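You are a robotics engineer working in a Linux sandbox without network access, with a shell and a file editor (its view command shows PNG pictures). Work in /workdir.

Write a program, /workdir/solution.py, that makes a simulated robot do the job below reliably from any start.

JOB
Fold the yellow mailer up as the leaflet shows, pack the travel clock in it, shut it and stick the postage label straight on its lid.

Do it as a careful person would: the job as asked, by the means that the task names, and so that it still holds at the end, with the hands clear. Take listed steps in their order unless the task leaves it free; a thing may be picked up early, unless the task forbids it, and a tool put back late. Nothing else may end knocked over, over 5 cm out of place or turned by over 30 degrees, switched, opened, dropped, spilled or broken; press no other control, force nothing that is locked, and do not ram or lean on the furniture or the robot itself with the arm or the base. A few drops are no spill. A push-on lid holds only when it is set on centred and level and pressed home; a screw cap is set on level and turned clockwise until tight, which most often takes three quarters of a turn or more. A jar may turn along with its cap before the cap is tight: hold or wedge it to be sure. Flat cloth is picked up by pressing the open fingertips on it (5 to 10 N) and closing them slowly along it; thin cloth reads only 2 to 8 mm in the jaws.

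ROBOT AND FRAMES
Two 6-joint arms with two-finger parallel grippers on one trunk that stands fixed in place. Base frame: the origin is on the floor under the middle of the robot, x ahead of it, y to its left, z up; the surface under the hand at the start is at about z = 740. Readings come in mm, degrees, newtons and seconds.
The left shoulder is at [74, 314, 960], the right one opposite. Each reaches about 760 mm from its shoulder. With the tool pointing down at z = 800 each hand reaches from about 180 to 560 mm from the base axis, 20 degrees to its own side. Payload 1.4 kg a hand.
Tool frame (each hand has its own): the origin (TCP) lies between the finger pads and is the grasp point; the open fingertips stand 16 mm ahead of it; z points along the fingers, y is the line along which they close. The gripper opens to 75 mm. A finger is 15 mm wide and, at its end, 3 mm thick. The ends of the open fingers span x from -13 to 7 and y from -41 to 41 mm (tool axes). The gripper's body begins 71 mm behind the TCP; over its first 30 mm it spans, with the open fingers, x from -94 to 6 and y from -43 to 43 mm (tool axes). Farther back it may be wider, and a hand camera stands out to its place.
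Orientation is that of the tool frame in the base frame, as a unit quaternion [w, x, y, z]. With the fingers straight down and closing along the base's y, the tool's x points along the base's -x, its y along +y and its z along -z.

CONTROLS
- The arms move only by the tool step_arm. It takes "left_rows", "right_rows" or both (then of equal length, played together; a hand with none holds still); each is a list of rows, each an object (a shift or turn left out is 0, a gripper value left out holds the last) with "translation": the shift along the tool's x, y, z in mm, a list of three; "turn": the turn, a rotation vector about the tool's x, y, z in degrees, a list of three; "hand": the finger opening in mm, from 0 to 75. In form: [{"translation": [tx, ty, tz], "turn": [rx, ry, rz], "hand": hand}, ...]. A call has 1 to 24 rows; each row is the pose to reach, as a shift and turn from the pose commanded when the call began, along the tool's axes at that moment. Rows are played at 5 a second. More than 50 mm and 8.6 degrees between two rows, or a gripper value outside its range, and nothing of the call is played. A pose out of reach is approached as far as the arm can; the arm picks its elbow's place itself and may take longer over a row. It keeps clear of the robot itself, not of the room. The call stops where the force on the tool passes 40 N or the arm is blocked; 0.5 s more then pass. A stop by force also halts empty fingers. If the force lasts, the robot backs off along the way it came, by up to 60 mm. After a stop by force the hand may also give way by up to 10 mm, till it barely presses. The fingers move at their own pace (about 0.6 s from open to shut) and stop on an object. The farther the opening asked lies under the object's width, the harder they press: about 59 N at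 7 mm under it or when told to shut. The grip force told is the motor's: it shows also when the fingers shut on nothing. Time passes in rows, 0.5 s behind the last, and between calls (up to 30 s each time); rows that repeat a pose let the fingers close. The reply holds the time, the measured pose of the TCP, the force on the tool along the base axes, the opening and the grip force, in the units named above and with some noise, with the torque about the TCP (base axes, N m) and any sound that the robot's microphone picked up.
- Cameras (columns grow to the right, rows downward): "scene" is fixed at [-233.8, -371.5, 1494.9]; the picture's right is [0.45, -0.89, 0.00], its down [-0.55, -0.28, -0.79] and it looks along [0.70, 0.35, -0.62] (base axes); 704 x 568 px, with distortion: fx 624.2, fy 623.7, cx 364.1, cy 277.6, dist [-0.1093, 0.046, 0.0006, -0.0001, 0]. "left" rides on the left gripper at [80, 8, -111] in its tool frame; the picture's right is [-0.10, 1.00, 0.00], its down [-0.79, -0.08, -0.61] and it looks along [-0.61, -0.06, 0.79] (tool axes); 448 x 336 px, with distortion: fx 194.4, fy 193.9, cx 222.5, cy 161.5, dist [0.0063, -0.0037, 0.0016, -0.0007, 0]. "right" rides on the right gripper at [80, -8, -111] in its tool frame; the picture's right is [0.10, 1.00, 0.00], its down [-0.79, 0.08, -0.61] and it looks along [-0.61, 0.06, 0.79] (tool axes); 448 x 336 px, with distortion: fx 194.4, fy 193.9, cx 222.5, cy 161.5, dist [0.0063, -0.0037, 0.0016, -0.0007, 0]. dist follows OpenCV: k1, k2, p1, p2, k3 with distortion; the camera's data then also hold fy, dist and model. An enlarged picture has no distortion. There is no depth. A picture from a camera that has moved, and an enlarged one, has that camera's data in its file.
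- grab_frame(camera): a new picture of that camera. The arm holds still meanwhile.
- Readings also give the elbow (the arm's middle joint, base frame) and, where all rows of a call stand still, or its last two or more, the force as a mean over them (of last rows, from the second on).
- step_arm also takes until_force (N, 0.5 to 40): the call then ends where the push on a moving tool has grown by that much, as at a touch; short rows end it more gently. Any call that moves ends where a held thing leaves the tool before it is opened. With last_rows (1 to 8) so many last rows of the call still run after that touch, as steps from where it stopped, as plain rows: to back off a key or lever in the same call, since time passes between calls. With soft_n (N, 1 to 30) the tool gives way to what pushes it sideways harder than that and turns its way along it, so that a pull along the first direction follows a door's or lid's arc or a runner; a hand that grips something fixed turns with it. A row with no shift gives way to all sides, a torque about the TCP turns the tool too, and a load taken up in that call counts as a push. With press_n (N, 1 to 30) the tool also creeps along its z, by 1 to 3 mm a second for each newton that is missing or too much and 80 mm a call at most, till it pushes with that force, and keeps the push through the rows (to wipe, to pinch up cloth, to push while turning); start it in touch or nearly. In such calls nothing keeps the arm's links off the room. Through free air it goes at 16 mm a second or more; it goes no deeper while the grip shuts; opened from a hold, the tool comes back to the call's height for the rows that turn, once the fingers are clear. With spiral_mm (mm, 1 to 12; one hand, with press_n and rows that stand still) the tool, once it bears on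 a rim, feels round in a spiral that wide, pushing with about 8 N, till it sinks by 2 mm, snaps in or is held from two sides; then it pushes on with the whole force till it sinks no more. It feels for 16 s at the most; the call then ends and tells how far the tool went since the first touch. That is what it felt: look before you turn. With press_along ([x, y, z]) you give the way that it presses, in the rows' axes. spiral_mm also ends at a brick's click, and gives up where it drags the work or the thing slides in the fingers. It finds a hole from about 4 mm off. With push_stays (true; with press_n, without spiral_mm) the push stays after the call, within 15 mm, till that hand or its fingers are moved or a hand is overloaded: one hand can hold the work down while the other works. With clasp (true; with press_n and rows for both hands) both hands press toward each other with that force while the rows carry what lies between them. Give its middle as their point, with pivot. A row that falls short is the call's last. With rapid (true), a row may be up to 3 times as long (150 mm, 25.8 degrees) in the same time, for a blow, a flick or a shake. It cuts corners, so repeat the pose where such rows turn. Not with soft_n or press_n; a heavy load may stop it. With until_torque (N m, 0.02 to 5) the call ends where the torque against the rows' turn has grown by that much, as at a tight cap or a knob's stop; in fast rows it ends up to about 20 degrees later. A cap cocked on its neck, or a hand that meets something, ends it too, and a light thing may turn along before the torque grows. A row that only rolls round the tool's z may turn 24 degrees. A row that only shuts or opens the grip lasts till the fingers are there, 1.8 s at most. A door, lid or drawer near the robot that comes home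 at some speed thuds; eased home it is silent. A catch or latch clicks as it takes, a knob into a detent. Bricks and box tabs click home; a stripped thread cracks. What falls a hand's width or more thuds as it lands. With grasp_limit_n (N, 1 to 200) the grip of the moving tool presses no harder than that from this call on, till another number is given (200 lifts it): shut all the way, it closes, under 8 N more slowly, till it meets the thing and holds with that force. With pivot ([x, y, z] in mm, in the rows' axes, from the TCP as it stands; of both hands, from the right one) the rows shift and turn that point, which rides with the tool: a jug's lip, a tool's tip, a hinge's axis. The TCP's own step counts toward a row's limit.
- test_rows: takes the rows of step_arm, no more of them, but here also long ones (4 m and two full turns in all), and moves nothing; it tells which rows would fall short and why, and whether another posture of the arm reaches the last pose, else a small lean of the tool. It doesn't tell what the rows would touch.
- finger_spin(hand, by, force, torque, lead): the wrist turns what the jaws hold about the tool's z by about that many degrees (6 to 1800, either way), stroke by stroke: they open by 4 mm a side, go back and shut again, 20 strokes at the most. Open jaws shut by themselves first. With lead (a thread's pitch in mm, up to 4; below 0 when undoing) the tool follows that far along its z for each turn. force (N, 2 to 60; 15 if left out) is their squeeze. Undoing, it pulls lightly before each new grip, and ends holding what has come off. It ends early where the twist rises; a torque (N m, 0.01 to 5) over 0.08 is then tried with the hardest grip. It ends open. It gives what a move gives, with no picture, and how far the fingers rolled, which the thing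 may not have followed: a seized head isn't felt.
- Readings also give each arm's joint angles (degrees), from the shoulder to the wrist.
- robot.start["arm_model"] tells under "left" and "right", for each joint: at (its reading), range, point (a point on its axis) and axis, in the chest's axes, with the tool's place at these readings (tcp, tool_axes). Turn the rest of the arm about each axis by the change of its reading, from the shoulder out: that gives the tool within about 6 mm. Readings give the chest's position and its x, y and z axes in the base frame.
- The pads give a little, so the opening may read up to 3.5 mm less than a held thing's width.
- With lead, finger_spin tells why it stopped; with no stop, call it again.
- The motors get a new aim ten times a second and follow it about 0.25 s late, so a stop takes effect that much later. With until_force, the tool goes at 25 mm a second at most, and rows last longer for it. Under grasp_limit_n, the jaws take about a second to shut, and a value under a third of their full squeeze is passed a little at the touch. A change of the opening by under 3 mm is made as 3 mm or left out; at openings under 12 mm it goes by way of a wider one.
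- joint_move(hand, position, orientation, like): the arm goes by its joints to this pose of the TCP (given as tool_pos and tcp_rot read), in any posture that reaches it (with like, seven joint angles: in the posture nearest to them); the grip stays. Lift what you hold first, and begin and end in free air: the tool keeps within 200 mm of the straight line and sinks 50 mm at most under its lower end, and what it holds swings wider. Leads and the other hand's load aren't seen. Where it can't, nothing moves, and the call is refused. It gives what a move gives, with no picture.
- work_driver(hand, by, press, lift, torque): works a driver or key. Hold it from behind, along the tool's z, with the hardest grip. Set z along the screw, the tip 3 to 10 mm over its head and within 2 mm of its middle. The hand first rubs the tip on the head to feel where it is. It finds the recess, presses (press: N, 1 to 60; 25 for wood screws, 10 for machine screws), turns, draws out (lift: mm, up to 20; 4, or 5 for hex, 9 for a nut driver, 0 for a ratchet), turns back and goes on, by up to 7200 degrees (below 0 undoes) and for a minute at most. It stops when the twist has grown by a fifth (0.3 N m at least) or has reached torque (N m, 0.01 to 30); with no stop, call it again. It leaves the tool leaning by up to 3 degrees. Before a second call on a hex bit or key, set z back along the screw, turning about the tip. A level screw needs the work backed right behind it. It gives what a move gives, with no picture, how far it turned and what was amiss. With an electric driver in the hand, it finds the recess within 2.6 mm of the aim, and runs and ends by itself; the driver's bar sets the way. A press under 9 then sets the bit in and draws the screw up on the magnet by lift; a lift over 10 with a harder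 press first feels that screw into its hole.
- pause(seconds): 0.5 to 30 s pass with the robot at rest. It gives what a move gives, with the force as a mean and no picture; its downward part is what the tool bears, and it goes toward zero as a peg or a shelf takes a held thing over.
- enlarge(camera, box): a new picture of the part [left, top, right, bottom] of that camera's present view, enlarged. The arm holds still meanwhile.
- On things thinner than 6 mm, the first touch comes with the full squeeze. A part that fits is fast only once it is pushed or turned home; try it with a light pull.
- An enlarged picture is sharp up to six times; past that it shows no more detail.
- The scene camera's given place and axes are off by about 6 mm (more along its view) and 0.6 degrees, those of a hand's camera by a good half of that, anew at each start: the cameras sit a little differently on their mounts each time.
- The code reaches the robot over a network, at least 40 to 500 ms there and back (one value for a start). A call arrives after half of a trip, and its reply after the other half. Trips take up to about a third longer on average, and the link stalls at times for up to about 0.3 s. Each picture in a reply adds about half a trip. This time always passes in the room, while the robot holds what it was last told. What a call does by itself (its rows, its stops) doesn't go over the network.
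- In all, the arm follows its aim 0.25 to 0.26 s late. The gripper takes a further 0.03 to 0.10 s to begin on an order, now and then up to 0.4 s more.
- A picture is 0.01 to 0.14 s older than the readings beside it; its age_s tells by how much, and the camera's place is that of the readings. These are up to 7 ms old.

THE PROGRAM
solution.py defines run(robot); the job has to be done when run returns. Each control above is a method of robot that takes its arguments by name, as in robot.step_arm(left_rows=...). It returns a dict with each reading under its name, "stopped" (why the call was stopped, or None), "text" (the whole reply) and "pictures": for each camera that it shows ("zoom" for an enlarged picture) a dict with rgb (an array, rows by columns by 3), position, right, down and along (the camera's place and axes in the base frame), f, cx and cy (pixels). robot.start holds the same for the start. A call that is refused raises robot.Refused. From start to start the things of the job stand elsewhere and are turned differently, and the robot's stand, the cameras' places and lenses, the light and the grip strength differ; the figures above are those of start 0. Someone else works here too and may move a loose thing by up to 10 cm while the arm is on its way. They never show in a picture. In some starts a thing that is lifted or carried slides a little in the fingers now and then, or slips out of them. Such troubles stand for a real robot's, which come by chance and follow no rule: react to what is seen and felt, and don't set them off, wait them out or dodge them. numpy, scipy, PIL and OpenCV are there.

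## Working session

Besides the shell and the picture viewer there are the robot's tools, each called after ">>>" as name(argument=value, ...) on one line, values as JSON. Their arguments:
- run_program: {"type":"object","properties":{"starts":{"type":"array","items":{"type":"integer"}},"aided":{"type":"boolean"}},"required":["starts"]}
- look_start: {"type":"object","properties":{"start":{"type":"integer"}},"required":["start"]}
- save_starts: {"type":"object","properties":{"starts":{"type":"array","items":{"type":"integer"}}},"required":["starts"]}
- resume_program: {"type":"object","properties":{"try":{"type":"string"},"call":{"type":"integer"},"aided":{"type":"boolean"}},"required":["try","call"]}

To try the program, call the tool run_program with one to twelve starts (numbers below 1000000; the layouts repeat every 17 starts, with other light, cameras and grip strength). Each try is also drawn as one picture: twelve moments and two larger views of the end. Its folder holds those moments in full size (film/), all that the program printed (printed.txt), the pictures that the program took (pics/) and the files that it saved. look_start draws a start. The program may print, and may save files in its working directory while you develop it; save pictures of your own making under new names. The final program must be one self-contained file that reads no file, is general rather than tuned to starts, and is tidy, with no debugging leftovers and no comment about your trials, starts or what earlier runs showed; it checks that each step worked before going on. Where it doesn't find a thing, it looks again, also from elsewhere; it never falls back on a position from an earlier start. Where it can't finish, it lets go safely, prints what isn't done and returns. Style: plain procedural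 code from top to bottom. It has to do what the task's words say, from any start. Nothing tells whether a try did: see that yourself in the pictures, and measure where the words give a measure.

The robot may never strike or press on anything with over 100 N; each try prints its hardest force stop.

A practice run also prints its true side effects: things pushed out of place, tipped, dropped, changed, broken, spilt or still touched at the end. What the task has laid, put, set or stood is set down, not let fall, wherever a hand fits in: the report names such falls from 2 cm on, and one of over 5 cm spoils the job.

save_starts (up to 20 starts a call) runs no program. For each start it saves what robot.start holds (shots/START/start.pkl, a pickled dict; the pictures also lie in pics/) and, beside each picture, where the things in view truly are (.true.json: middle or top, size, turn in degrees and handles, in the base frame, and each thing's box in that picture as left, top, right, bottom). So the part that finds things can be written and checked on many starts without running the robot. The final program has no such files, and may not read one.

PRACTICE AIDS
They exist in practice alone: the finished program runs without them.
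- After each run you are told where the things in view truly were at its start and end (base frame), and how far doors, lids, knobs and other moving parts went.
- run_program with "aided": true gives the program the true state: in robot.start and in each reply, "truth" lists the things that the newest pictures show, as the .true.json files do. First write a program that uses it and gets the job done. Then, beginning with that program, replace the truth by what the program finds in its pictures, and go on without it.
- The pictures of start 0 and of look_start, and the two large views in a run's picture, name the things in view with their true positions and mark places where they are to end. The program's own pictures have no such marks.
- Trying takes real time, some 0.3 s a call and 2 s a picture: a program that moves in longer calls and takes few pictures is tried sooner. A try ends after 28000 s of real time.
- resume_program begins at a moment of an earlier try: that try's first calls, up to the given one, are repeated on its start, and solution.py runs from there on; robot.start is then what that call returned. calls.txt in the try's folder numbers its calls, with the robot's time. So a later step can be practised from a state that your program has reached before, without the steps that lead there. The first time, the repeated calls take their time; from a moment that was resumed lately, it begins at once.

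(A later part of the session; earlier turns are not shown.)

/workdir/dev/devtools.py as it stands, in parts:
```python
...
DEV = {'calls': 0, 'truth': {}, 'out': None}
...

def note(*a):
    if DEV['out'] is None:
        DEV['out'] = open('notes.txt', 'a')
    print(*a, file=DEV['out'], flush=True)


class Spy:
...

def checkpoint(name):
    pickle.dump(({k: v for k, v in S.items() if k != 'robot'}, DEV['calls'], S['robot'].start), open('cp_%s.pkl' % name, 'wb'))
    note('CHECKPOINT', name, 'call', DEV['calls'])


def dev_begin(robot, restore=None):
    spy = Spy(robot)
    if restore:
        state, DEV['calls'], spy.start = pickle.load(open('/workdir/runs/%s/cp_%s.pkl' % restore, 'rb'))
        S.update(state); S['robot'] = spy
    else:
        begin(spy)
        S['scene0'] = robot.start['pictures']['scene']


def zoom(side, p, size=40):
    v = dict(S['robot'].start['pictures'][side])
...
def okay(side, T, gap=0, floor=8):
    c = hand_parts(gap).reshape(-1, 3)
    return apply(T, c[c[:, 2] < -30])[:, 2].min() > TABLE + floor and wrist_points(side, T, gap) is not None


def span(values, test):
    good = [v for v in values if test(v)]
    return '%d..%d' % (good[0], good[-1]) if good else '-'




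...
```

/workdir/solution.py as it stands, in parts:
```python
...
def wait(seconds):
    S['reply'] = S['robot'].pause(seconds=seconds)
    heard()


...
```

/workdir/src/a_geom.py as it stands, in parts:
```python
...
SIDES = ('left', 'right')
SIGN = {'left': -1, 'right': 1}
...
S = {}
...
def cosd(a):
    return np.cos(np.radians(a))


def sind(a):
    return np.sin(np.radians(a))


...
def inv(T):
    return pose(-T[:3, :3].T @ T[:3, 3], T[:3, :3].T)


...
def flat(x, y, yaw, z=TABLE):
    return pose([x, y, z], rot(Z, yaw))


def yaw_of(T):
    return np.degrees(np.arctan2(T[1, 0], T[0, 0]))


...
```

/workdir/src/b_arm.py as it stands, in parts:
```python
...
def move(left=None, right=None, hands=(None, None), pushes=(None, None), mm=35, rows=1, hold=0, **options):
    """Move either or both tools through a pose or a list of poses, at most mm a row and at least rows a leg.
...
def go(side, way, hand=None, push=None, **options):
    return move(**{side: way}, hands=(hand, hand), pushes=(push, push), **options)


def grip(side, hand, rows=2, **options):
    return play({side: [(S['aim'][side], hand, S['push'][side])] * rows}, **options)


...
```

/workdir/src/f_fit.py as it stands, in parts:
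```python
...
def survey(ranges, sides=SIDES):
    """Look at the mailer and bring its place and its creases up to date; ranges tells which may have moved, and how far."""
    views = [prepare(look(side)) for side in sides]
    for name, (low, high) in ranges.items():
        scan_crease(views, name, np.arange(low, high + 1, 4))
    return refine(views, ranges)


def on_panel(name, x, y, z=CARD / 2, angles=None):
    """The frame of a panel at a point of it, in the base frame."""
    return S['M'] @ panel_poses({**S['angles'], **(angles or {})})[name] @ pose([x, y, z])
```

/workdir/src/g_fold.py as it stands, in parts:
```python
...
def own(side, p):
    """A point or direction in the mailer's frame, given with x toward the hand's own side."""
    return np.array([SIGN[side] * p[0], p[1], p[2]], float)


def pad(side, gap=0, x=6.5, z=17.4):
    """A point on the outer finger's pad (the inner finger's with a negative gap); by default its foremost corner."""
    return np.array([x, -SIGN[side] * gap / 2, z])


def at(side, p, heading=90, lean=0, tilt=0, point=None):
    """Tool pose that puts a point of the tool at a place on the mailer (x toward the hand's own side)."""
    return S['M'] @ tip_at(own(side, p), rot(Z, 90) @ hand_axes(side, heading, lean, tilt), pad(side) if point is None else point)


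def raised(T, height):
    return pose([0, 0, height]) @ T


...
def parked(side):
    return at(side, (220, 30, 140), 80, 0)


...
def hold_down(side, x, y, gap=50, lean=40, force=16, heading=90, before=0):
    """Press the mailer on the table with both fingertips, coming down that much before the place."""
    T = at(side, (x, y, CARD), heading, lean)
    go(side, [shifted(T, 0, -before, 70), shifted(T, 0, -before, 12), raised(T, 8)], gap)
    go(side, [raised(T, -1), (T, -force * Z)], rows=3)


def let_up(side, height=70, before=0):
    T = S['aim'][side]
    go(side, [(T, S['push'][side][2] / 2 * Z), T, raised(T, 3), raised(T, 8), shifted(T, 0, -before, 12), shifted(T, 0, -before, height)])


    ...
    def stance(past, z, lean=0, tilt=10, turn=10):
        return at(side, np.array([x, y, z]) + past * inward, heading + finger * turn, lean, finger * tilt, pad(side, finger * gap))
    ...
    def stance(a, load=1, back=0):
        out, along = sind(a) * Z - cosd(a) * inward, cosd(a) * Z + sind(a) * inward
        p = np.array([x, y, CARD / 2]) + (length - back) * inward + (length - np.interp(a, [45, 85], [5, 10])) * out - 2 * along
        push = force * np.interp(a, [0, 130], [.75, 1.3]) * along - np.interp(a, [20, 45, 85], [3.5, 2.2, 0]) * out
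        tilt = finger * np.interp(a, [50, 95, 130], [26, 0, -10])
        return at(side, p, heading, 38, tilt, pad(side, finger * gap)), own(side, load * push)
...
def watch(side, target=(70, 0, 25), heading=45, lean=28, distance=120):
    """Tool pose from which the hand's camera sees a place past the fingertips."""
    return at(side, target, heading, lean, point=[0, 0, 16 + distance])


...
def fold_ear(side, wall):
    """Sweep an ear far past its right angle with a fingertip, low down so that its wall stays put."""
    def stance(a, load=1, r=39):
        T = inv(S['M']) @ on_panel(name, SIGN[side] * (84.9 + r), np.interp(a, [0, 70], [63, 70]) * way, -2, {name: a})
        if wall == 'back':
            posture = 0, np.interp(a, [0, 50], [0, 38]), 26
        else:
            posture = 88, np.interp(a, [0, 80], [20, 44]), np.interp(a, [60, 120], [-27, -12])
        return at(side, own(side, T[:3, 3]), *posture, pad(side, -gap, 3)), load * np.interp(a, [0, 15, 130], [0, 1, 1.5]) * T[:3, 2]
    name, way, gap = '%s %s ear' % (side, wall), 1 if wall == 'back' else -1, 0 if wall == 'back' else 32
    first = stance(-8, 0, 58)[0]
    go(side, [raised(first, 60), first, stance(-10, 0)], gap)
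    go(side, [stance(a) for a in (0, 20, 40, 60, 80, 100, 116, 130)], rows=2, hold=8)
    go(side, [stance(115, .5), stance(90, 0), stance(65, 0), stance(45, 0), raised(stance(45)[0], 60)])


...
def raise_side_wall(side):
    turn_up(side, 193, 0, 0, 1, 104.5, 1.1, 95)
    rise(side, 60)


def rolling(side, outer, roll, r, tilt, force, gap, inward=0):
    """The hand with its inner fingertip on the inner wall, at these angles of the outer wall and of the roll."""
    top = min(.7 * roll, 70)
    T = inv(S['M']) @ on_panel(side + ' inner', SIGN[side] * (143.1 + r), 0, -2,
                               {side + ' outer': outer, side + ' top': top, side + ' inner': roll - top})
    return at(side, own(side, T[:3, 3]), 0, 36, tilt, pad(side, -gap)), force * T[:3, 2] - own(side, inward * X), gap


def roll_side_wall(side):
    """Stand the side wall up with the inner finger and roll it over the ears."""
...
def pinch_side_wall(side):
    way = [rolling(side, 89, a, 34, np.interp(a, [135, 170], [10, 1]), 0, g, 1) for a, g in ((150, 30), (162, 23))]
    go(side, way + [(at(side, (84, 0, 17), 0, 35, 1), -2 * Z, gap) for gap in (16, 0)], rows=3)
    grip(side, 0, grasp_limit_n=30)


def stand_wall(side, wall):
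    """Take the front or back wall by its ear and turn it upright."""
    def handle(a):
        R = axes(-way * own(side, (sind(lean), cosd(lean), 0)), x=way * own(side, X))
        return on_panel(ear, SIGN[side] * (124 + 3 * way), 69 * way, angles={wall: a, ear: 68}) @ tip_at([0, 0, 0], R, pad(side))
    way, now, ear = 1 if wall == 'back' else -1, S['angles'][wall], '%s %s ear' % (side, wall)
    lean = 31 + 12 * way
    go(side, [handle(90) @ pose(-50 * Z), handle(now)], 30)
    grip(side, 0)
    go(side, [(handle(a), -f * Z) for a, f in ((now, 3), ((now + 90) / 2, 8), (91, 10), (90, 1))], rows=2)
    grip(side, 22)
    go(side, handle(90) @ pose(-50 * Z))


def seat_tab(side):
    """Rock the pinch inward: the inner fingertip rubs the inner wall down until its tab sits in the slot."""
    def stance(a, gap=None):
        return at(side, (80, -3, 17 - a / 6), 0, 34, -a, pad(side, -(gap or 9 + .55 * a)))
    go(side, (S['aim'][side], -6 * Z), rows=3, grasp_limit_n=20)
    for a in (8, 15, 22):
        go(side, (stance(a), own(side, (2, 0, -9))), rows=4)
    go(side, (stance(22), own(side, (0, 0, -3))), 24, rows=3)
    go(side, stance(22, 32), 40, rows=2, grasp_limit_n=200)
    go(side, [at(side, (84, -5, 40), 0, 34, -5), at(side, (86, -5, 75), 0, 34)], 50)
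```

```bash
cd /workdir && cat > dev/x.py <<'E'
def both(r={}):
    move(watch('left'),watch('right'),hands=(75,75))
    survey(r)
def setside(s,o,t,i): S['angles'].update({s+' outer':o,s+' top':t,s+' inner':i,s+' front ear':90,s+' back ear':90})
def run(robot):
    dev_begin(robot,('057_start8','right'))
    DEV['strict']=1; DEV['step']=3
    DEV['point']={'right':pad('right',0),'left':pad('left',0)}
    setside('right',90,77,102)
    go('left',at('left',(170,0,90),10,10,10))
    hold_down('right',45,-13,20,30,20,82,8)
    raise_side_wall('left'); S['angles'].update({'left outer':43,'left top':3,'left inner':3})
    roll_side_wall('left'); setside('left',88,65,70)
    let_up('right',52); go('right',watch('right'),75)
    pinch_side_wall('left'); setside('left',90,70,110)
    seat_tab('left'); setside('left',90,77,102)
    both()
    checkpoint('box')
E
./dry; ./mk
```

```text
run:11 hold_down:39 !r:floor=1
run:12 raise_side_wall:215 turn_up:72 catch_edge:55 !l:li=-1
run:12 raise_side_wall:215 turn_up:72 catch_edge:56 !l:li=-0
run:13 roll_side_wall:232 !l:li=-2
run:13 roll_side_wall:233 !l:lfe=-1 !l:lbe=0
run:14 !r:T=-7
run:15 pinch_side_wall:239 !l:li=-4 !l:lo=-3 !l:lt=-3 !l:lfe=-1 !l:lbe=-1
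run:15 pinch_side_wall:240 grip:198 !l:lo=-3 !l:lt=-3 !l:li=-4 !l:lfe=-1 !l:lbe=-1
run:16 seat_tab:261 !l:lo=-4 !l:lt=-4 !l:li=-3 !l:lfe=-1 !l:lbe=-1
run:16 seat_tab:263 !l:lo=-4 !l:lt=-4 !l:li=-3 !l:lfe=-1 !l:lbe=-1 !lslab=157
run:16 seat_tab:263 !lslab=158 !l:lo=-2 !l:lt=-4 !l:li=-3 !l:lfe=-2 !l:lbe=-1
run:16 seat_tab:263 !lslab=160 !l:lo=-2 !l:lt=-4 !l:li=-4 !l:lfe=-3 !l:lbe=-1
run:16 seat_tab:264 !l:lt=1 !hands=9
run:16 seat_tab:265 !hands=7
run:16 seat_tab:266 !hands=11
seconds 54.2
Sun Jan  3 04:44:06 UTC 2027
```

```bash
cd /workdir && python3 - <<'E'
s=open('src/g_fold.py').read()
s=s.replace("17 - a / 6), 0, 34, -a","17 - a / 6), 0, 31, -a").replace("for a in (8, 15, 22):","for a in (8, 15, 20):").replace("stance(22)","stance(20)").replace("stance(22, 32)","stance(20, 32)")
s=s.replace("return at(side, (220, 30, 140), 80, 0)","return at(side, (165, -20, 135), 60, 25)")
open('src/g_fold.py','w').write(s)
E
sed -i "s/go('right',watch('right'),75)/go('right',parked('right'))/" dev/x.py; ./dry | grep -E "slab|hands|:T|:L|short|table|feeder|clock"; ./mk
```

```text
run:16 seat_tab:263 !l:lo=-2 !l:lt=-4 !l:li=-4 !l:lfe=-2 !l:lbe=-1 !l:L=1
run:16 seat_tab:264 !l:L=1 !l:lw=1
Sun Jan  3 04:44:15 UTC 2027
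```

>>> resume_program(try="057_start8", call=209, aided=true)

```text
start 8: the program ran to its end; ended at 416 s after 27 calls; force stops 0; side effects: none; picture: runs/058_start8/film.png
truly, at the start (base frame, mm): yellow mailer middle [394.0, 2.0, 741.0], turned -104.0 degrees; travel clock middle [454.0, 381.0, 752.0], turned -168.0 degrees; yellow mailer inside top [398.0, 1.0, 743.0], turned -104.0 degrees; postage label middle [493.0, -245.0, 815.0], turned -107.0 degrees; yellow mailer right inner wall middle [353.0, -159.0, 741.0], turned to 0.0 degrees (shut 90.0, open 0.0); yellow mailer right wall top middle [360.0, -134.0, 741.0], turned to 0.0 degrees (shut 90.0, open 0.0); yellow mailer right front ear middle [296.0, -84.0, 741.0], turned to -0.0 degrees (shut 90.0, open 0.0); yellow mailer right outer wall middle [367.0, -107.0, 741.0], turned to -0.0 degrees (shut 90.0, open 0.0); yellow mailer right back ear middle [440.0, -120.0, 741.0], turned to 0.0 degrees (shut 90.0, open 0.0); yellow mailer front wall middle [321.0, 20.0, 741.0], turned to 0.0 degrees (shut 90.0, open 0.0); yellow mailer back wall middle [467.0, -17.0, 741.0], turned to -0.0 degrees (shut 90.0, open 0.0); yellow mailer right lid wing middle [517.0, -126.0, 741.0], turned to 0.0 degrees (shut 90.0, open 0.0); label feeder middle [532.0, -257.0, 777.0], turned -107.0 degrees; yellow mailer lid middle [539.0, -35.0, 741.0], turned to -0.0 degrees (shut 90.0, open 0.0); yellow mailer left front ear middle [348.0, 124.0, 741.0], turned to -0.0 degrees (shut 90.0, open 0.0); yellow mailer left outer wall middle [422.0, 111.0, 741.0], turned to -0.0 degrees (shut 90.0, open 0.0)
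truly, at the end (base frame, mm): yellow mailer middle [343.0, 44.0, 741.0], turned -105.0 degrees; travel clock middle [454.0, 381.0, 752.0], turned -168.0 degrees; yellow mailer inside top [347.0, 43.0, 743.0], turned -105.0 degrees; postage label middle [493.0, -245.0, 815.0], turned -107.0 degrees; yellow mailer right lid wing middle [368.0, -60.0, 841.0], turned to 1.4 degrees (shut 90.0, open 0.0); yellow mailer right wall top middle [322.0, -39.0, 790.0], turned to 76.6 degrees (shut 90.0, open 0.0); yellow mailer right inner wall middle [323.0, -35.0, 768.0], turned to 102.3 degrees (shut 90.0, open 0.0); yellow mailer right outer wall middle [321.0, -42.0, 766.0], turned to 89.6 degrees (shut 90.0, open 0.0); yellow mailer tuck flap middle [390.0, 31.0, 910.0], turned to 0.0 degrees (shut 90.0, open 0.0); yellow mailer left lid wing middle [418.0, 121.0, 841.0], turned to -3.5 degrees (shut 90.0, open 0.0); yellow mailer lid middle [393.0, 31.0, 839.0], turned to 4.0 degrees (shut 90.0, open 0.0); yellow mailer left front ear middle [337.0, 143.0, 764.0], turned to 64.1 degrees (shut 90.0, open 0.0); yellow mailer left back ear middle [398.0, 126.0, 765.0], turned to 68.5 degrees (shut 90.0, open 0.0); yellow mailer left outer wall middle [372.0, 153.0, 742.0], turned to 0.3 degrees (shut 90.0, open 0.0); yellow mailer left wall top middle [379.0, 179.0, 743.0], turned to 12.6 degrees (shut 90.0, open 0.0); yellow mailer left inner wall middle [386.0, 204.0, 748.0], turned to -1.3 degrees (shut 90.0, open 0.0)
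truly, parts that move: yellow mailer right inner wall turns from 90 (shut) to 0 (open) degrees: 0 at the start, 0 to 119.2 on the way, 102.3 at the end; yellow mailer right wall top turns from 90 (shut) to 0 (open) degrees: 0 at the start, 0 to 80.3 on the way, 76.6 at the end; yellow mailer right front ear turns from 90 (shut) to 0 (open) degrees: -0 at the start, -0 to 90 on the way, 89.4 at the end; yellow mailer right outer wall turns from 90 (shut) to 0 (open) degrees: -0 at the start, -0 to 90.5 on the way, 89.6 at the end; yellow mailer right back ear turns from 90 (shut) to 0 (open) degrees: 0 at the start, 0 to 90 on the way, 89.4 at the end; yellow mailer front wall turns from 90 (shut) to 0 (open) degrees: 0 at the start, 0 to 91.7 on the way, 91.2 at the end; yellow mailer back wall turns from 90 (shut) to 0 (open) degrees: -0 at the start, -0 to 88.5 on the way, 88.2 at the end; yellow mailer right lid wing turns from 90 (shut) to 0 (open) degrees: 0 at the start, 0 to 1.4 on the way, 1.4 at the end
```

```bash
cd /workdir && ./nt; ./show - all 0-999 2 448
```

```text
runs/058_start8
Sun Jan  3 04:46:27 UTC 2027
#210 t365 L(-170 1 91) e(0 1 1) f(0 0 -1) o75.1 R(115 -41 127) e(0 1 1) f(0 0 0) o75.1  M 354 60 741 y-91 t0 | lfe=69 lbe=68 lw=-4 ro=90 rt=77 ri=102 rbe=89 
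#211 t368 R(45 -13 11) e(0 0 0) f(0 0 0) o20.3  | F=88 B=88 L=4 
#212 t369 R(50 -16 -1) e(5 -3 -4) f(0 0 -19) o20.3  |  
#213 t371 L(-182 -4 11) e(-1 0 -1) f(0 0 0) o40.0  |  
#214 t373 L(-174 -3 4) e(1 0 1) f(5 0 -3) o40.3  |  
#215 t375 L(-173 -1 10) e(1 -1 1) f(5 2 -1) o40.3  |  
#216 t380 L(-113 -2 95) e(-51 -2 0) f(0 0 1) o40.0  |  
#217 t383 L(-54 2 98) e(8 2 2) f(0 0 0) o40.0  |  
#218 t385 L(-178 1 63) e(-1 1 -1) f(-1 -1 2) o40.0  | lt=13 
#219 t386 L(-177 1 124) e(0 1 1) f(0 0 0) o40.0  |  
#220 t388 L(-214 0 36) e(-1 0 0) f(0 1 -2) o49.9  |  
#221 t391 L(-105 1 86) e(6 1 2) f(0 0 0) o49.9  |  
#222 t395 L(-84 -5 22) e(-8 -5 -5) f(0 -1 1) o40.0  M 354 59 741 y-91 t0 |  
#223 t398 R(46 -10 56) e(1 3 1) f(0 0 -1) o20.3  M 355 60 741 y-91 t0 |  
#224 t399 R(166 -20 135) e(1 0 0) f(0 0 0) o20.3  |  
#225 t403 L(-87 -7 12) e(-3 -7 -5) f(0 1 -1) o2.0  M 333 49 742 y-106 t0 | lfe=75 
#226 t404  |  
#227 t405 L(-86 -8 12) e(-2 -8 -5) f(0 1 -4) o2.3  |  
#228 t407 L(-90 -13 10) e(-3 -10 -6) f(-3 0 -6) o4.1  M 330 49 743 y-105 t1 | F=92 
#229 t408 L(-94 -12 11) e(-6 -9 -6) f(-2 1 -7) o7.0  M 330 49 742 y-105 t1 | lfe=68 
#230 t410 L(-97 -12 12) e(-8 -9 -5) f(-2 1 -6) o9.0  M 331 49 743 y-105 t1 | L=1 lfe=65 
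#231 t411 L(-92 -11 11) e(-3 -8 -6) f(0 1 -1) o24.1  M 340 44 742 y-103 t0 | L=4 
#232 t412 L(-96 -4 19) e(-1 -1 0) f(0 1 0) o40.0  M 343 44 741 y-104 t0 |  
#233 t414 L(-88 -7 74) e(-2 -2 -1) f(0 0 0) o49.9  M 343 44 741 y-105 t0 |  
#234 t416 L(-113 -42 130) e(0 2 3) f(1 1 -3) o75.1 R(114 -44 125) e(1 -1 -2) f(0 0 1) o75.1  |  
  fit 0.74/341 d(14.9 -11.9 -14.3) F=90/ B=86/ L=7/4 lo=91/0 lt=77/13 li=102/-1 lfe=90/64 lbe=90/68 lw=7/-4 ro=91/90 rt=77/77 ri=102/102 rfe=90/ rbe=90/ rw=3/1
CHECKPOINT box call 236
```

```bash
cd /workdir && python3 - <<'E'
s=open('src/g_fold.py').read()
s=s.replace("""116, 130)], rows=2, hold=8)
""","""116, 130)], rows=2)
    wait(7)
""")
open('src/g_fold.py','w').write(s)
s=open('dev/x.py').read()
s=s.replace("    raise_side_wall('left');","    fold_ear('left','back'); fold_ear('left','front'); S['angles'].update({'left front ear':80,'left back ear':80})\n    raise_side_wall('left');")
s=s.replace("    pinch_side_wall('left')","    checkpoint('roll')\n    pinch_side_wall('left')")
open('dev/x.py','w').write(s)
E
./dry | grep -E "slab|hands|:T|:L|lw|short|table|feeder|clock"; ./mk; sed -n '/^def run/,$p' runs/045_start8/solution.py; grep -n "fold_ear('left'" runs/04[0-5]_start8/solution.py | head
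```

```text
run:12 fold_ear:200 !l:lbe=-2 !l:lw=-3
run:12 fold_ear:202 !l:lw=-1 !l:lbe=-2
run:18 seat_tab:264 !l:lo=-4 !l:lt=-4 !l:li=-3 !l:lfe=-1 !l:lbe=-1 !l:lw=1
run:18 seat_tab:264 !l:lo=-2 !l:lt=-4 !l:li=-3 !l:lfe=-2 !l:lbe=-1 !l:lw=1
run:18 seat_tab:264 !l:lo=-2 !l:lt=-4 !l:li=-4 !l:lfe=-2 !l:lbe=-1 !l:L=1
run:18 seat_tab:265 !l:L=1 !l:lw=1
run:18 seat_tab:266 !l:lw=1
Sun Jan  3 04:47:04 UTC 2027
def run(robot):
    dev_begin(robot,('039_start8','front'))
    DEV['strict']=1
    let_up('left',70,30)
    both({'front':(0,96)})
    checkpoint('front')
    go('left',watch('left',(95,0,25),60))
    hold_down('right',45,-12,30,32,20,80,10)
    twist_wing('left',-25,5); dry(lw=5)
    go('left',watch('left',(95,30,60),45),75); survey({'left wing':(-20,60)},['left'])
    ear('left','front'); ear('left','back')
    let_up('right')
    go('right',watch('right',(95,0,25),60))
    hold_down('left',45,-12,30,32,20,80,10)
    ear('right','front'); ear('right','back')
    checkpoint('ears')
    raise_side_wall('right'); dry(ro=45)
    go('right',watch('right',(120,0,35),30),75)
    survey({'right outer':(0,90)},['right'])
    right_walls('right')
    checkpoint('side')
    DEV['point']={'right':pad('right',0),'left':[7.5,0,3]}
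    roll_side_wall('right')
    checkpoint('roll')
    let_up('left',55)
    draw_walls('left')
    checkpoint('drawn')
    lock_side_wall('right')
    checkpoint('pinch')
    let_up('left',40)
    grip('right',40)
    rise('right',60)
    look('right')
```

>>> resume_program(try="057_start8", call=209, aided=true)

```text
start 8: the program ran to its end; ended at 451 s after 35 calls; force stops 0; side effects: none; picture: runs/059_start8/film.png
truly, at the start (base frame, mm): yellow mailer middle [394.0, 2.0, 741.0], turned -104.0 degrees; travel clock middle [454.0, 381.0, 752.0], turned -168.0 degrees; yellow mailer inside top [398.0, 1.0, 743.0], turned -104.0 degrees; postage label middle [493.0, -245.0, 815.0], turned -107.0 degrees; yellow mailer right inner wall middle [353.0, -159.0, 741.0], turned to 0.0 degrees (shut 90.0, open 0.0); yellow mailer right wall top middle [360.0, -134.0, 741.0], turned to 0.0 degrees (shut 90.0, open 0.0); yellow mailer right front ear middle [296.0, -84.0, 741.0], turned to -0.0 degrees (shut 90.0, open 0.0); yellow mailer right outer wall middle [367.0, -107.0, 741.0], turned to -0.0 degrees (shut 90.0, open 0.0); yellow mailer right back ear middle [440.0, -120.0, 741.0], turned to 0.0 degrees (shut 90.0, open 0.0); yellow mailer front wall middle [321.0, 20.0, 741.0], turned to 0.0 degrees (shut 90.0, open 0.0); yellow mailer back wall middle [467.0, -17.0, 741.0], turned to -0.0 degrees (shut 90.0, open 0.0); yellow mailer right lid wing middle [517.0, -126.0, 741.0], turned to 0.0 degrees (shut 90.0, open 0.0); label feeder middle [532.0, -257.0, 777.0], turned -107.0 degrees; yellow mailer lid middle [539.0, -35.0, 741.0], turned to -0.0 degrees (shut 90.0, open 0.0); yellow mailer left front ear middle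 [348.0, 124.0, 741.0], turned to -0.0 degrees (shut 90.0, open 0.0); yellow mailer left outer wall middle [422.0, 111.0, 741.0], turned to -0.0 degrees (shut 90.0, open 0.0)
truly, at the end (base frame, mm): yellow mailer middle [349.0, 60.0, 741.0], turned -94.0 degrees; travel clock middle [454.0, 381.0, 752.0], turned -168.0 degrees; yellow mailer inside top [353.0, 60.0, 743.0], turned -94.0 degrees; postage label middle [493.0, -245.0, 815.0], turned -107.0 degrees; yellow mailer right lid wing middle [391.0, -37.0, 841.0], turned to 1.4 degrees (shut 90.0, open 0.0); yellow mailer left inner wall middle [356.0, 160.0, 800.0], turned to 58.6 degrees (shut 90.0, open 0.0); yellow mailer right wall top middle [342.0, -25.0, 790.0], turned to 76.5 degrees (shut 90.0, open 0.0); yellow mailer left lid wing middle [407.0, 150.0, 841.0], turned to -5.6 degrees (shut 90.0, open 0.0); yellow mailer left wall top middle [358.0, 179.0, 783.0], turned to 33.3 degrees (shut 90.0, open 0.0); yellow mailer right inner wall middle [343.0, -21.0, 768.0], turned to 102.4 degrees (shut 90.0, open 0.0); yellow mailer right outer wall middle [342.0, -28.0, 766.0], turned to 89.6 degrees (shut 90.0, open 0.0); yellow mailer left front ear middle [325.0, 149.0, 765.0], turned to 85.1 degrees (shut 90.0, open 0.0); yellow mailer left outer wall middle [357.0, 163.0, 760.0], turned to 51.3 degrees (shut 90.0, open 0.0); yellow mailer tuck flap middle [395.0, 57.0, 909.0], turned to 0.0 degrees (shut 90.0, open 0.0); yellow mailer left back ear middle [385.0, 145.0, 765.0], turned to 85.1 degrees (shut 90.0, open 0.0); yellow mailer lid middle [399.0, 57.0, 839.0], turned to 4.6 degrees (shut 90.0, open 0.0)
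truly, parts that move: yellow mailer right inner wall turns from 90 (shut) to 0 (open) degrees: 0 at the start, 0 to 102.4 on the way, 102.4 at the end; yellow mailer right wall top turns from 90 (shut) to 0 (open) degrees: 0 at the start, 0 to 76.6 on the way, 76.5 at the end; yellow mailer right front ear turns from 90 (shut) to 0 (open) degrees: -0 at the start, -0 to -0 on the way, -0 at the end; yellow mailer right outer wall turns from 90 (shut) to 0 (open) degrees: -0 at the start, -0 to 89.6 on the way, 89.6 at the end; yellow mailer right back ear turns from 90 (shut) to 0 (open) degrees: 0 at the start, 0 to 0 on the way, 0 at the end; yellow mailer front wall turns from 90 (shut) to 0 (open) degrees: 0 at the start, 0 to 88.5 on the way, 88.5 at the end; yellow mailer back wall turns from 90 (shut) to 0 (open) degrees: -0 at the start, -0 to 88.9 on the way, 88.5 at the end; yellow mailer right lid wing turns from 90 (shut) to 0 (open) degrees: 0 at the start, 0 to 1.4 on the way, 1.4 at the end
```

```bash
cd /workdir && ./nt | cut -c1-170; ./show - all 0-999 2 448
```

```text
runs/059_start8
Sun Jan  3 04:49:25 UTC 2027
#210 t365 L(-172 1 91) e(-2 1 1) f(0 0 -1) o75.1 R(115 -41 127) e(0 1 1) f(0 0 0) o75.1  M 354 60 741 y-91 t0 | L=4 lfe=69 lbe=68 lw=-4 ro=90 rt=77 ri=102 
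#211 t368 R(45 -13 11) e(0 0 0) f(0 0 0) o20.3  | F=88 B=88 
#212 t369 R(51 -17 -1) e(6 -4 -4) f(0 0 -19) o20.3  |  
#213 t371 L(-122 62 14) e(1 3 2) f(0 0 -1) o0.0  |  
#214 t375 L(-61 19 19) e(0 1 -1) f(0 0 2) o0.0  | lbe=140 lw=-14 
#215 t383  M 355 60 741 y-91 t0 |  
#216 t385 L(-114 26 79) e(0 1 2) f(1 1 -2) o0.0  | lbe=83 lw=-6 
#217 t389 L(-127 -49 18) e(0 -2 -1) f(1 1 -1) o31.9  M 354 60 741 y-91 t0 |  
#218 t393 L(-62 -5 22) e(3 -1 1) f(1 0 0) o31.9  | lfe=140 lbe=130 
#219 t400  |  
#220 t402 L(-119 -11 85) e(-1 1 1) f(1 3 -3) o31.9  | lfe=83 lbe=83 
#221 t406 L(-181 -5 10) e(0 -1 -1) f(0 0 1) o40.0  |  
#222 t408 L(-174 -4 4) e(1 -1 1) f(5 0 -3) o40.3  |  
#223 t410 L(-173 -2 9) e(1 -2 1) f(5 2 -3) o40.3  |  
#224 t415 L(-119 -6 91) e(-56 -6 -5) f(1 1 1) o40.0  | lo=53 lt=9 li=8 
#225 t418 L(-60 -1 96) e(2 -1 0) f(1 1 -1) o40.0  M 355 60 741 y-91 t0 | lo=90 lfe=90 
#226 t420 L(-177 1 63) e(0 1 0) f(0 0 0) o40.0  | lo=43 lt=1 li=1 lfe=84 
#227 t421 L(-176 1 124) e(1 1 1) f(0 0 0) o40.0  M 354 60 741 y-91 t0 |  
#228 t423 L(-214 -2 36) e(-1 -2 0) f(1 2 -3) o49.9  |  
#229 t426 L(-109 2 85) e(2 2 1) f(0 0 1) o49.9  | lo=90 lt=6 li=5 lfe=90 lbe=90 
#230 t430 L(-75 4 32) e(1 4 4) f(0 2 -5) o40.3  | lo=85 lt=90 li=28 
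#231 t433 R(46 -11 56) e(1 2 1) f(0 0 0) o20.3  M 355 60 741 y-91 t0 |  
#232 t434 R(166 -20 136) e(1 0 1) f(0 0 -1) o20.3  |  
CHECKPOINT roll call 232
#233 t438 L(-71 9 26) e(13 9 9) f(-1 2 -6) o14.8  M 359 45 741 y-91 t0 | lo=89 li=74 
#234 t439  |  
#235 t440 L(-71 9 26) e(13 9 9) f(-1 2 -10) o15.1  |  
#236 t442 L(-71 6 25) e(16 9 8) f(-4 2 -13) o16.2  | L=0 lt=83 li=80 
#237 t443 L(-71 7 25) e(17 10 8) f(-4 2 -13) o19.4  | lfe=94 lbe=94 
#238 t445 L(-72 8 24) e(17 11 7) f(-4 2 -12) o22.0  |  
#239 t446 L(-86 0 17) e(3 3 0) f(0 0 -2) o24.1  M 356 56 741 y-91 t0 | L=4 lt=70 li=103 lfe=90 lbe=90 
#240 t447 L(-94 -2 19) e(1 1 0) f(0 0 0) o40.3  M 354 69 743 y-92 t1 | lt=75 li=82 
#241 t449 L(-87 -7 74) e(-1 -2 -1) f(1 1 -1) o50.5  M 347 63 765 y-92 t14 | lo=53 lt=32 li=91 lfe=85 lbe=85 
#242 t451 L(-113 -42 129) e(1 1 3) f(1 1 -2) o74.8 R(115 -45 123) e(1 -2 -3) f(1 0 2) o74.8  M 349 60 741 y-94 t0 | li=59 
  fit 0.74/321 d(-1.5 -5.7 -3.5) F=90/ B=86/ L=7/5 lo=90/51 lt=77/33 li=102/59 lfe=90/85 lbe=90/85 lw=8/-6 ro=91/90 rt=77/76 ri=102/102 rfe=90/ rbe=90/ rw=3/1
CHECKPOINT box call 244
```

```bash
cd /workdir && python3 - <<'E'
s=open('src/g_fold.py').read()
i=s.index('def rolling'); j=s.index('def stand_wall')
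s=s[:i]+'''def rolling(side, outer, roll, tilt, force, gap, r=41, inward=0):
    """The hand with its inner fingertip on the inner wall, at these angles of the outer wall and of the roll."""
    top = min(.7 * roll, 75)
    T = inv(S['M']) @ on_panel(side + ' inner', SIGN[side] * (143.1 + r), 0, -2,
                               {side + ' outer': outer, side + ' top': top, side + ' inner': roll - top})
    return at(side, own(side, T[:3, 3]), 0, 34, tilt, pad(side, -gap)), force * T[:3, 2] - own(side, inward * X), gap


def roll_side_wall(side):
    """Stand the side wall up with the inner finger and roll it over the ears."""
    rest = S['angles'][side + ' outer']
    first = rolling(side, rest - 18, 0, 22, 0, 56, 56)
    go(side, [raised(first[0], 50), first], 56)
    go(side, [rolling(side, *p) for p in ((rest - 5, 0, 22, .5, 56, 41, 1), (70, 8, 20, 1.1, 56), (86, 16, 15, 1.2, 56))], mm=10)
    go(side, [rolling(side, 86, a, 15, f, 56) for a, f in ((50, 1.5), (75, 1.8), (95, 2), (110, 2.2), (125, 2.2))]
       + [rolling(side, 88, 135, 10, 1, 45)], mm=6)


def pinch_side_wall(side):
    way = [rolling(side, 89, a, tilt, 1, gap) for a, tilt, gap in ((150, 6, 34), (162, 3, 26))]
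    go(side, way + [(at(side, (84, 0, 11), 0, 33, 1), -2 * Z, gap) for gap in (18, 0)], rows=3)
    grip(side, 0, grasp_limit_n=30)


'''+s[j:]
s=s.replace("(80, -3, 17 - a / 6), 0, 31, -a, pad(side, -(gap or 9 + .55 * a))","(80, -3, 11 - a / 8), 0, 31, -a, pad(side, -(gap or 9 + .6 * a))").replace("-3))), 24, rows=3)","-3))), 27, rows=3)").replace("stance(20, 32), 40","stance(20, 34), 42")
open('src/g_fold.py','w').write(s)
s=open('dev/devtools.py').read()
s=s.replace("""def checkpoint(name):
    pickle.dump(({k: v for k, v in S.items() if k != 'robot'}, DEV['calls'], S['robot'].start), open('cp_%s.pkl' % name, 'wb'))
    note('CHECKPOINT', name, 'call', DEV['calls'])
""","""def checkpoint(name):
    state = {k: v for k, v in S.items() if k != 'robot'}
    state['reply'] = {k: v for k, v in S['reply'].items() if k != 'pictures'}
    pickle.dump((state, DEV['calls'], S['robot'].start), open('cp_%s.pkl' % name, 'wb'))


def staged(f):
    def g(*a, **k):
        r = f(*a, **k)
        checkpoint(DEV['calls'])
        if 'DRY' not in globals():
            note('==', f.__name__, *[v for v in a if isinstance(v, str)], DEV['calls'], '' if r is None else r)
        return r
    g.__name__ = f.__name__
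    return g
""")
s=s.replace("""    spy = Spy(robot)
""","""    spy = Spy(robot)
    for n in STAGES.split():
        if n in globals():
            globals()[n] = staged(globals()[n])
""")
s=s.replace("def note(*a):","STAGES = 'calibrate slide_blank raise_wing break_creases set_back_wall set_front_wall twist_wing fold_ear raise_side_wall roll_side_wall stand_wall pinch_side_wall seat_tab survey'\n\n\ndef note(*a):",1)
open('dev/devtools.py','w').write(s)
s=open('dry').read()
s=s.replace("('play','move','go','<module>')","('play','move','go','<module>','g','grip')")
open('dry','w').write(s)
E
cat > dev/x.py <<'E'
def both(r={}):
    move(watch('left'),watch('right'),hands=(75,75))
    survey(r)
def setside(s,o,t,i): S['angles'].update({s+' outer':o,s+' top':t,s+' inner':i,s+' front ear':90,s+' back ear':90})
def run(robot):
    dev_begin(robot,('059_start8','roll'))
    DEV['strict']=1; DEV['step']=2
    DEV['point']={'right':pad('right',0),'left':pad('left',0)}
    T,f,g=rolling('left',88,135,10,1,45)
    go('left',[(T,f+own('left',(-2,0,-2)),g),(T,f,g)],rows=3)
    pinch_side_wall('left'); setside('left',90,70,110)
    seat_tab('left'); setside('left',90,77,102)
    both()
E
./dry | grep -E "slab|hands|:T|:L|:F|lw|short|table|feeder|clock|rror"; ./mk
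```

```text
run:11 pinch_side_wall:240 !l:li=-5 !l:lw=1 !l:lo=-3 !l:lt=-5 !l:lfe=-1 !l:lbe=-1
run:11 pinch_side_wall:241 !l:lo=-3 !l:lt=-5 !l:li=-5 !l:lfe=-1 !l:lbe=-1 !l:lw=1
run:12 seat_tab:262 !l:lo=-4 !l:lt=-4 !l:li=-3 !l:lfe=-1 !l:lbe=-1 !l:lw=1
run:12 seat_tab:264 !l:lo=-4 !l:lt=-5 !l:li=-3 !l:lfe=-2 !l:lbe=-1 !l:lw=1
run:12 seat_tab:264 !l:lo=-2 !l:lt=-5 !l:li=-3 !l:lfe=-3 !l:lbe=-2 !l:lw=1
run:12 seat_tab:264 !l:lo=-2 !l:lt=-5 !l:li=-5 !l:lfe=-4 !l:lbe=-2 !l:lw=1
run:12 seat_tab:265 !l:lw=1
run:12 seat_tab:266 !l:lw=1
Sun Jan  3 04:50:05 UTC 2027
```

>>> resume_program(try="059_start8", call=232, aided=true)

```text
start 8: the program ran to its end; ended at 453 s after 14 calls; force stops 0; side effects: none; picture: runs/060_start8/film.png
truly, at the start (base frame, mm): yellow mailer middle [394.0, 2.0, 741.0], turned -104.0 degrees; travel clock middle [454.0, 381.0, 752.0], turned -168.0 degrees; yellow mailer inside top [398.0, 1.0, 743.0], turned -104.0 degrees; postage label middle [493.0, -245.0, 815.0], turned -107.0 degrees; yellow mailer right inner wall middle [353.0, -159.0, 741.0], turned to 0.0 degrees (shut 90.0, open 0.0); yellow mailer right wall top middle [360.0, -134.0, 741.0], turned to 0.0 degrees (shut 90.0, open 0.0); yellow mailer right front ear middle [296.0, -84.0, 741.0], turned to -0.0 degrees (shut 90.0, open 0.0); yellow mailer right outer wall middle [367.0, -107.0, 741.0], turned to -0.0 degrees (shut 90.0, open 0.0); yellow mailer right back ear middle [440.0, -120.0, 741.0], turned to 0.0 degrees (shut 90.0, open 0.0); yellow mailer front wall middle [321.0, 20.0, 741.0], turned to 0.0 degrees (shut 90.0, open 0.0); yellow mailer back wall middle [467.0, -17.0, 741.0], turned to -0.0 degrees (shut 90.0, open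 0.0); yellow mailer right lid wing middle [517.0, -126.0, 741.0], turned to 0.0 degrees (shut 90.0, open 0.0); label feeder middle [532.0, -257.0, 777.0], turned -107.0 degrees; yellow mailer lid middle [539.0, -35.0, 741.0], turned to -0.0 degrees (shut 90.0, open 0.0); yellow mailer left front ear middle [348.0, 124.0, 741.0], turned to -0.0 degrees (shut 90.0, open 0.0); yellow mailer left outer wall middle [422.0, 111.0, 741.0], turned to -0.0 degrees (shut 90.0, open 0.0)
truly, at the end (base frame, mm): yellow mailer middle [359.0, 57.0, 741.0], turned -91.0 degrees; travel clock middle [454.0, 381.0, 752.0], turned -168.0 degrees; yellow mailer inside top [363.0, 57.0, 743.0], turned -91.0 degrees; postage label middle [493.0, -245.0, 815.0], turned -107.0 degrees; yellow mailer right lid wing middle [406.0, -38.0, 840.0], turned to 1.4 degrees (shut 90.0, open 0.0); yellow mailer right wall top middle [358.0, -28.0, 790.0], turned to 76.5 degrees (shut 90.0, open 0.0); yellow mailer left lid wing middle [410.0, 150.0, 841.0], turned to -5.6 degrees (shut 90.0, open 0.0); yellow mailer left wall top middle [360.0, 142.0, 790.0], turned to 90.4 degrees (shut 90.0, open 0.0); yellow mailer right inner wall middle [358.0, -24.0, 768.0], turned to 102.4 degrees (shut 90.0, open 0.0); yellow mailer right outer wall middle [358.0, -31.0, 766.0], turned to 89.6 degrees (shut 90.0, open 0.0); yellow mailer left outer wall middle [360.0, 146.0, 766.0], turned to 89.4 degrees (shut 90.0, open 0.0); yellow mailer left inner wall middle [359.0, 138.0, 766.0], turned to 88.8 degrees (shut 90.0, open 0.0); yellow mailer tuck flap middle [403.0, 56.0, 909.0], turned to 0.0 degrees (shut 90.0, open 0.0); yellow mailer lid middle [408.0, 56.0, 839.0], turned to 4.4 degrees (shut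 90.0, open 0.0); yellow mailer front wall middle [307.0, 58.0, 765.0], turned to 89.2 degrees (shut 90.0, open 0.0); yellow mailer back wall middle [410.0, 56.0, 766.0], turned to 89.2 degrees (shut 90.0, open 0.0)
truly, parts that move: yellow mailer right inner wall turns from 90 (shut) to 0 (open) degrees: 0 at the start, 0 to 102.4 on the way, 102.4 at the end; yellow mailer right wall top turns from 90 (shut) to 0 (open) degrees: 0 at the start, 0 to 76.6 on the way, 76.5 at the end; yellow mailer right front ear turns from 90 (shut) to 0 (open) degrees: -0 at the start, -0 to -0 on the way, -0 at the end; yellow mailer right outer wall turns from 90 (shut) to 0 (open) degrees: -0 at the start, -0 to 89.6 on the way, 89.6 at the end; yellow mailer right back ear turns from 90 (shut) to 0 (open) degrees: 0 at the start, 0 to 0 on the way, 0 at the end; yellow mailer front wall turns from 90 (shut) to 0 (open) degrees: 0 at the start, 0 to 89.2 on the way, 89.2 at the end; yellow mailer back wall turns from 90 (shut) to 0 (open) degrees: -0 at the start, -0 to 89.2 on the way, 89.2 at the end; yellow mailer right lid wing turns from 90 (shut) to 0 (open) degrees: 0 at the start, 0 to 1.4 on the way, 1.4 at the end
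```

```bash
cd /workdir && ./nt | cut -c1-170; ./show - all 0-999 2 448
```

```text
runs/060_start8
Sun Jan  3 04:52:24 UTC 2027
#233 t436 L(-71 5 25) e(2 5 3) f(-1 0 -1) o45.2 R(166 -20 136) e(1 0 1) f(0 0 -1) o20.3  M 355 58 742 y-91 t0 | F=88 B=89 L=2 lo=86 lt=92 li=32 lfe=89 lbe=89 lw=-6 ro=90 
#234 t439 L(-72 12 19) e(12 12 8) f(-2 0 -3) o24.4  M 363 47 742 y-90 t0 | lt=72 li=87  stopped in row 9 (left hand): the held thing left the tool; the commanded pose is 
#235 t440 L(-76 10 18) e(8 10 7) f(0 0 -4) o8.4  M 362 46 746 y-91 t3 | lo=90 li=110 
#236 t441  |  
== pinch_side_wall left 236 
#237 t442 L(-76 10 17) e(8 10 6) f(0 1 -8) o8.7  M 362 46 745 y-91 t2 |  
#238 t444 L(-76 8 17) e(11 11 6) f(-3 0 -9) o9.9  M 362 46 742 y-91 t0 | lt=75 li=105 
#239 t446 L(-77 8 16) e(11 11 5) f(-3 0 -10) o13.6  M 362 46 741 y-91 t0 | lt=88 li=92  heard: click
#240 t447 L(-78 7 16) e(12 10 4) f(-4 0 -9) o16.2  | lt=92 li=88 
#241 t448 L(-87 -2 10) e(3 1 -3) f(0 0 -1) o27.3  M 360 53 741 y-91 t0 | L=4 
#242 t449 L(-100 -3 14) e(-4 0 -1) f(1 -1 1) o42.3  M 359 57 741 y-91 t0 |  
#243 t451 L(-90 -8 73) e(-4 -3 -2) f(1 1 0) o50.2  |  
== seat_tab left 243 
#244 t453 L(-114 -44 128) e(0 -1 1) f(1 1 -2) o75.1 R(112 -43 127) e(-2 1 0) f(0 0 0) o75.1  | ri=102 
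  fit 0.92/374 d(1.6 3.9 -0.0) F=90/89 B=87/ L=7/4 lo=91/89 lt=77/90 li=102/89 lfe=90/ lbe=90/89 lw=8/-6 ro=91/90 rt=77/76 ri=102/102 rfe=90/ rbe=90/ rw=3/1
== survey 246 0.9171122994652406
```

View /workdir/pics/m.png

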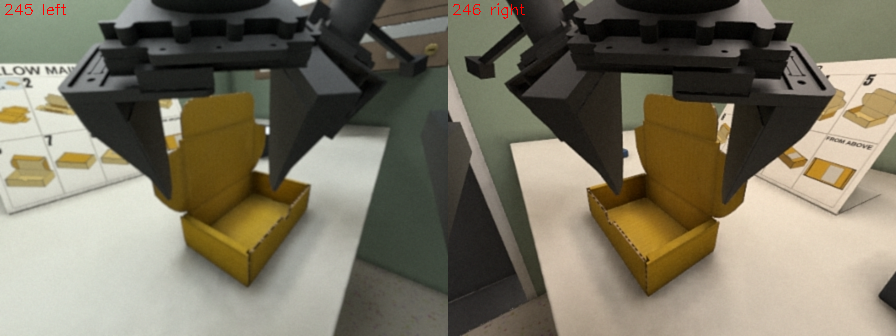

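```bash
cd /workdir && cat > dev/t.py <<'E'
def run(robot):
    dev_begin(robot,('060_start8','246'))
    print(S['M'][:3,3],yaw_of(S['M']))
    M=S['M']
    for x0,y0 in ((350,50),(350,0),(350,120),(320,50)):
      S['M']=flat(x0,y0,-90)
      for side in SIDES:
        print(x0,y0,side)
        for name,p in (('top',(0,50,165)),('tw',(0,38,160)),('fork',(0,40,125)),('end',(0,-35,62))):
            print('  ',name,' '.join('l%d:%s'%(l,span(range(-90,61,5),lambda t:okay(side,at(side,p,90,l,t),30))) for l in (0,15,30,45,60)))
        print('   wing',' '.join('l%d:%s'%(l,span(range(-60,140,5),lambda h:okay(side,at(side,(76.6+24*sind(h),51-24*cosd(h),98),h,l),30))) for l in (30,45,60)))
E
./dry t
```

```text
[352.7   48.36 740.  ] -91.15850609594729
350 50 left
   top l0:-85..5 l15:-80..15 l30:-80..25 l45:-75..35 l60:-70..45
   tw l0:-85..5 l15:-80..15 l30:-75..25 l45:-75..35 l60:-70..50
   fork l0:-85..10 l15:-80..20 l30:-70..30 l45:-65..40 l60:-60..55
   end l0:-60..30 l15:-60..40 l30:-60..50 l45:-50..60 l60:-40..60
   wing l30:-60..125 l45:-60..115 l60:-55..105
350 50 right
   top l0:-90..-15 l15:-90..0 l30:-85..15 l45:-85..30 l60:-80..60
   tw l0:-90..-15 l15:-90..0 l30:-85..20 l45:-80..35 l60:-80..60
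   fork l0:-90..-10 l15:-85..5 l30:-85..20 l45:-75..40 l60:-70..60
   end l0:-60..15 l15:-60..30 l30:-65..45 l45:-55..60 l60:-50..60
   wing l30:-60..135 l45:-55..130 l60:-45..120
350 0 left
   top l0:-90..0 l15:-85..10 l30:-80..25 l45:-75..35 l60:-75..55
   tw l0:-90..0 l15:-85..15 l30:-80..25 l45:-75..40 l60:-70..60
   fork l0:-85..5 l15:-80..20 l30:-75..30 l45:-70..45 l60:-65..60
   end l0:-60..25 l15:-60..40 l30:-65..50 l45:-55..60 l60:-45..60
   wing l30:-60..130 l45:-60..120 l60:-50..110
350 0 right
   top l0:-90..-5 l15:-85..5 l30:-85..20 l45:-80..35 l60:-75..55
   tw l0:-90..-5 l15:-85..10 l30:-80..25 l45:-75..35 l60:-75..60
   fork l0:-90..0 l15:-85..15 l30:-80..25 l45:-70..40 l60:-65..60
   end l0:-60..20 l15:-60..35 l30:-65..45 l45:-55..60 l60:-45..60
   wing l30:-60..130 l45:-60..125 l60:-50..110
350 120 left
   top l0:-85..10 l15:-80..15 l30:-75..20 l45:-70..30 l60:-70..35
   tw l0:-80..10 l15:-75..20 l30:-75..25 l45:-70..30 l60:-70..35
   fork l0:-80..15 l15:-75..25 l30:-70..30 l45:-65..35 l60:-65..40
   end l0:-60..35 l15:-60..40 l30:-45..50 l45:-35..55 l60:-35..60
   wing l30:-60..115 l45:-60..105 l60:-60..90
350 120 right
   top l0:-90..-40 l15:-90..-15 l30:-90..0 l45:-90..25 l60:-90..60
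   tw l0:-90..-35 l15:-90..-15 l30:-90..5 l45:-90..25 l60:-85..60
   fork l0:-90..-30 l15:-85..-10 l30:-85..10 l45:-85..30 l60:-80..60
   end l0:-60..-10 l15:-60..15 l30:-65..35 l45:-55..60 l60:-60..60
   wing l30:-45..135 l45:-40..130 l60:-35..125
320 50 left
   top l0:-85..10 l15:-80..20 l30:-75..30 l45:-75..40 l60:-70..50
   tw l0:-85..10 l15:-80..20 l30:-75..30 l45:-70..40 l60:-65..55
   fork l0:-85..15 l15:-80..25 l30:-70..35 l45:-65..45 l60:-60..60
   end l0:-55..35 l15:-45..45 l30:-45..55 l45:-45..60 l60:-35..60
   wing l30:-60..125 l45:-60..115 l60:-50..105
320 50 right
   top l0:-90..-10 l15:-90..5 l30:-85..20 l45:-80..40 l60:-75..60
   tw l0:-90..-10 l15:-90..10 l30:-85..25 l45:-80..45 l60:-75..60
   fork l0:-85..-5 l15:-85..15 l30:-80..30 l45:-75..50 l60:-70..60
   end l0:-55..20 l15:-45..35 l30:-45..50 l45:-45..60 l60:-45..60
   wing l30:-60..135 l45:-55..130 l60:-40..120
seconds 0.0
```

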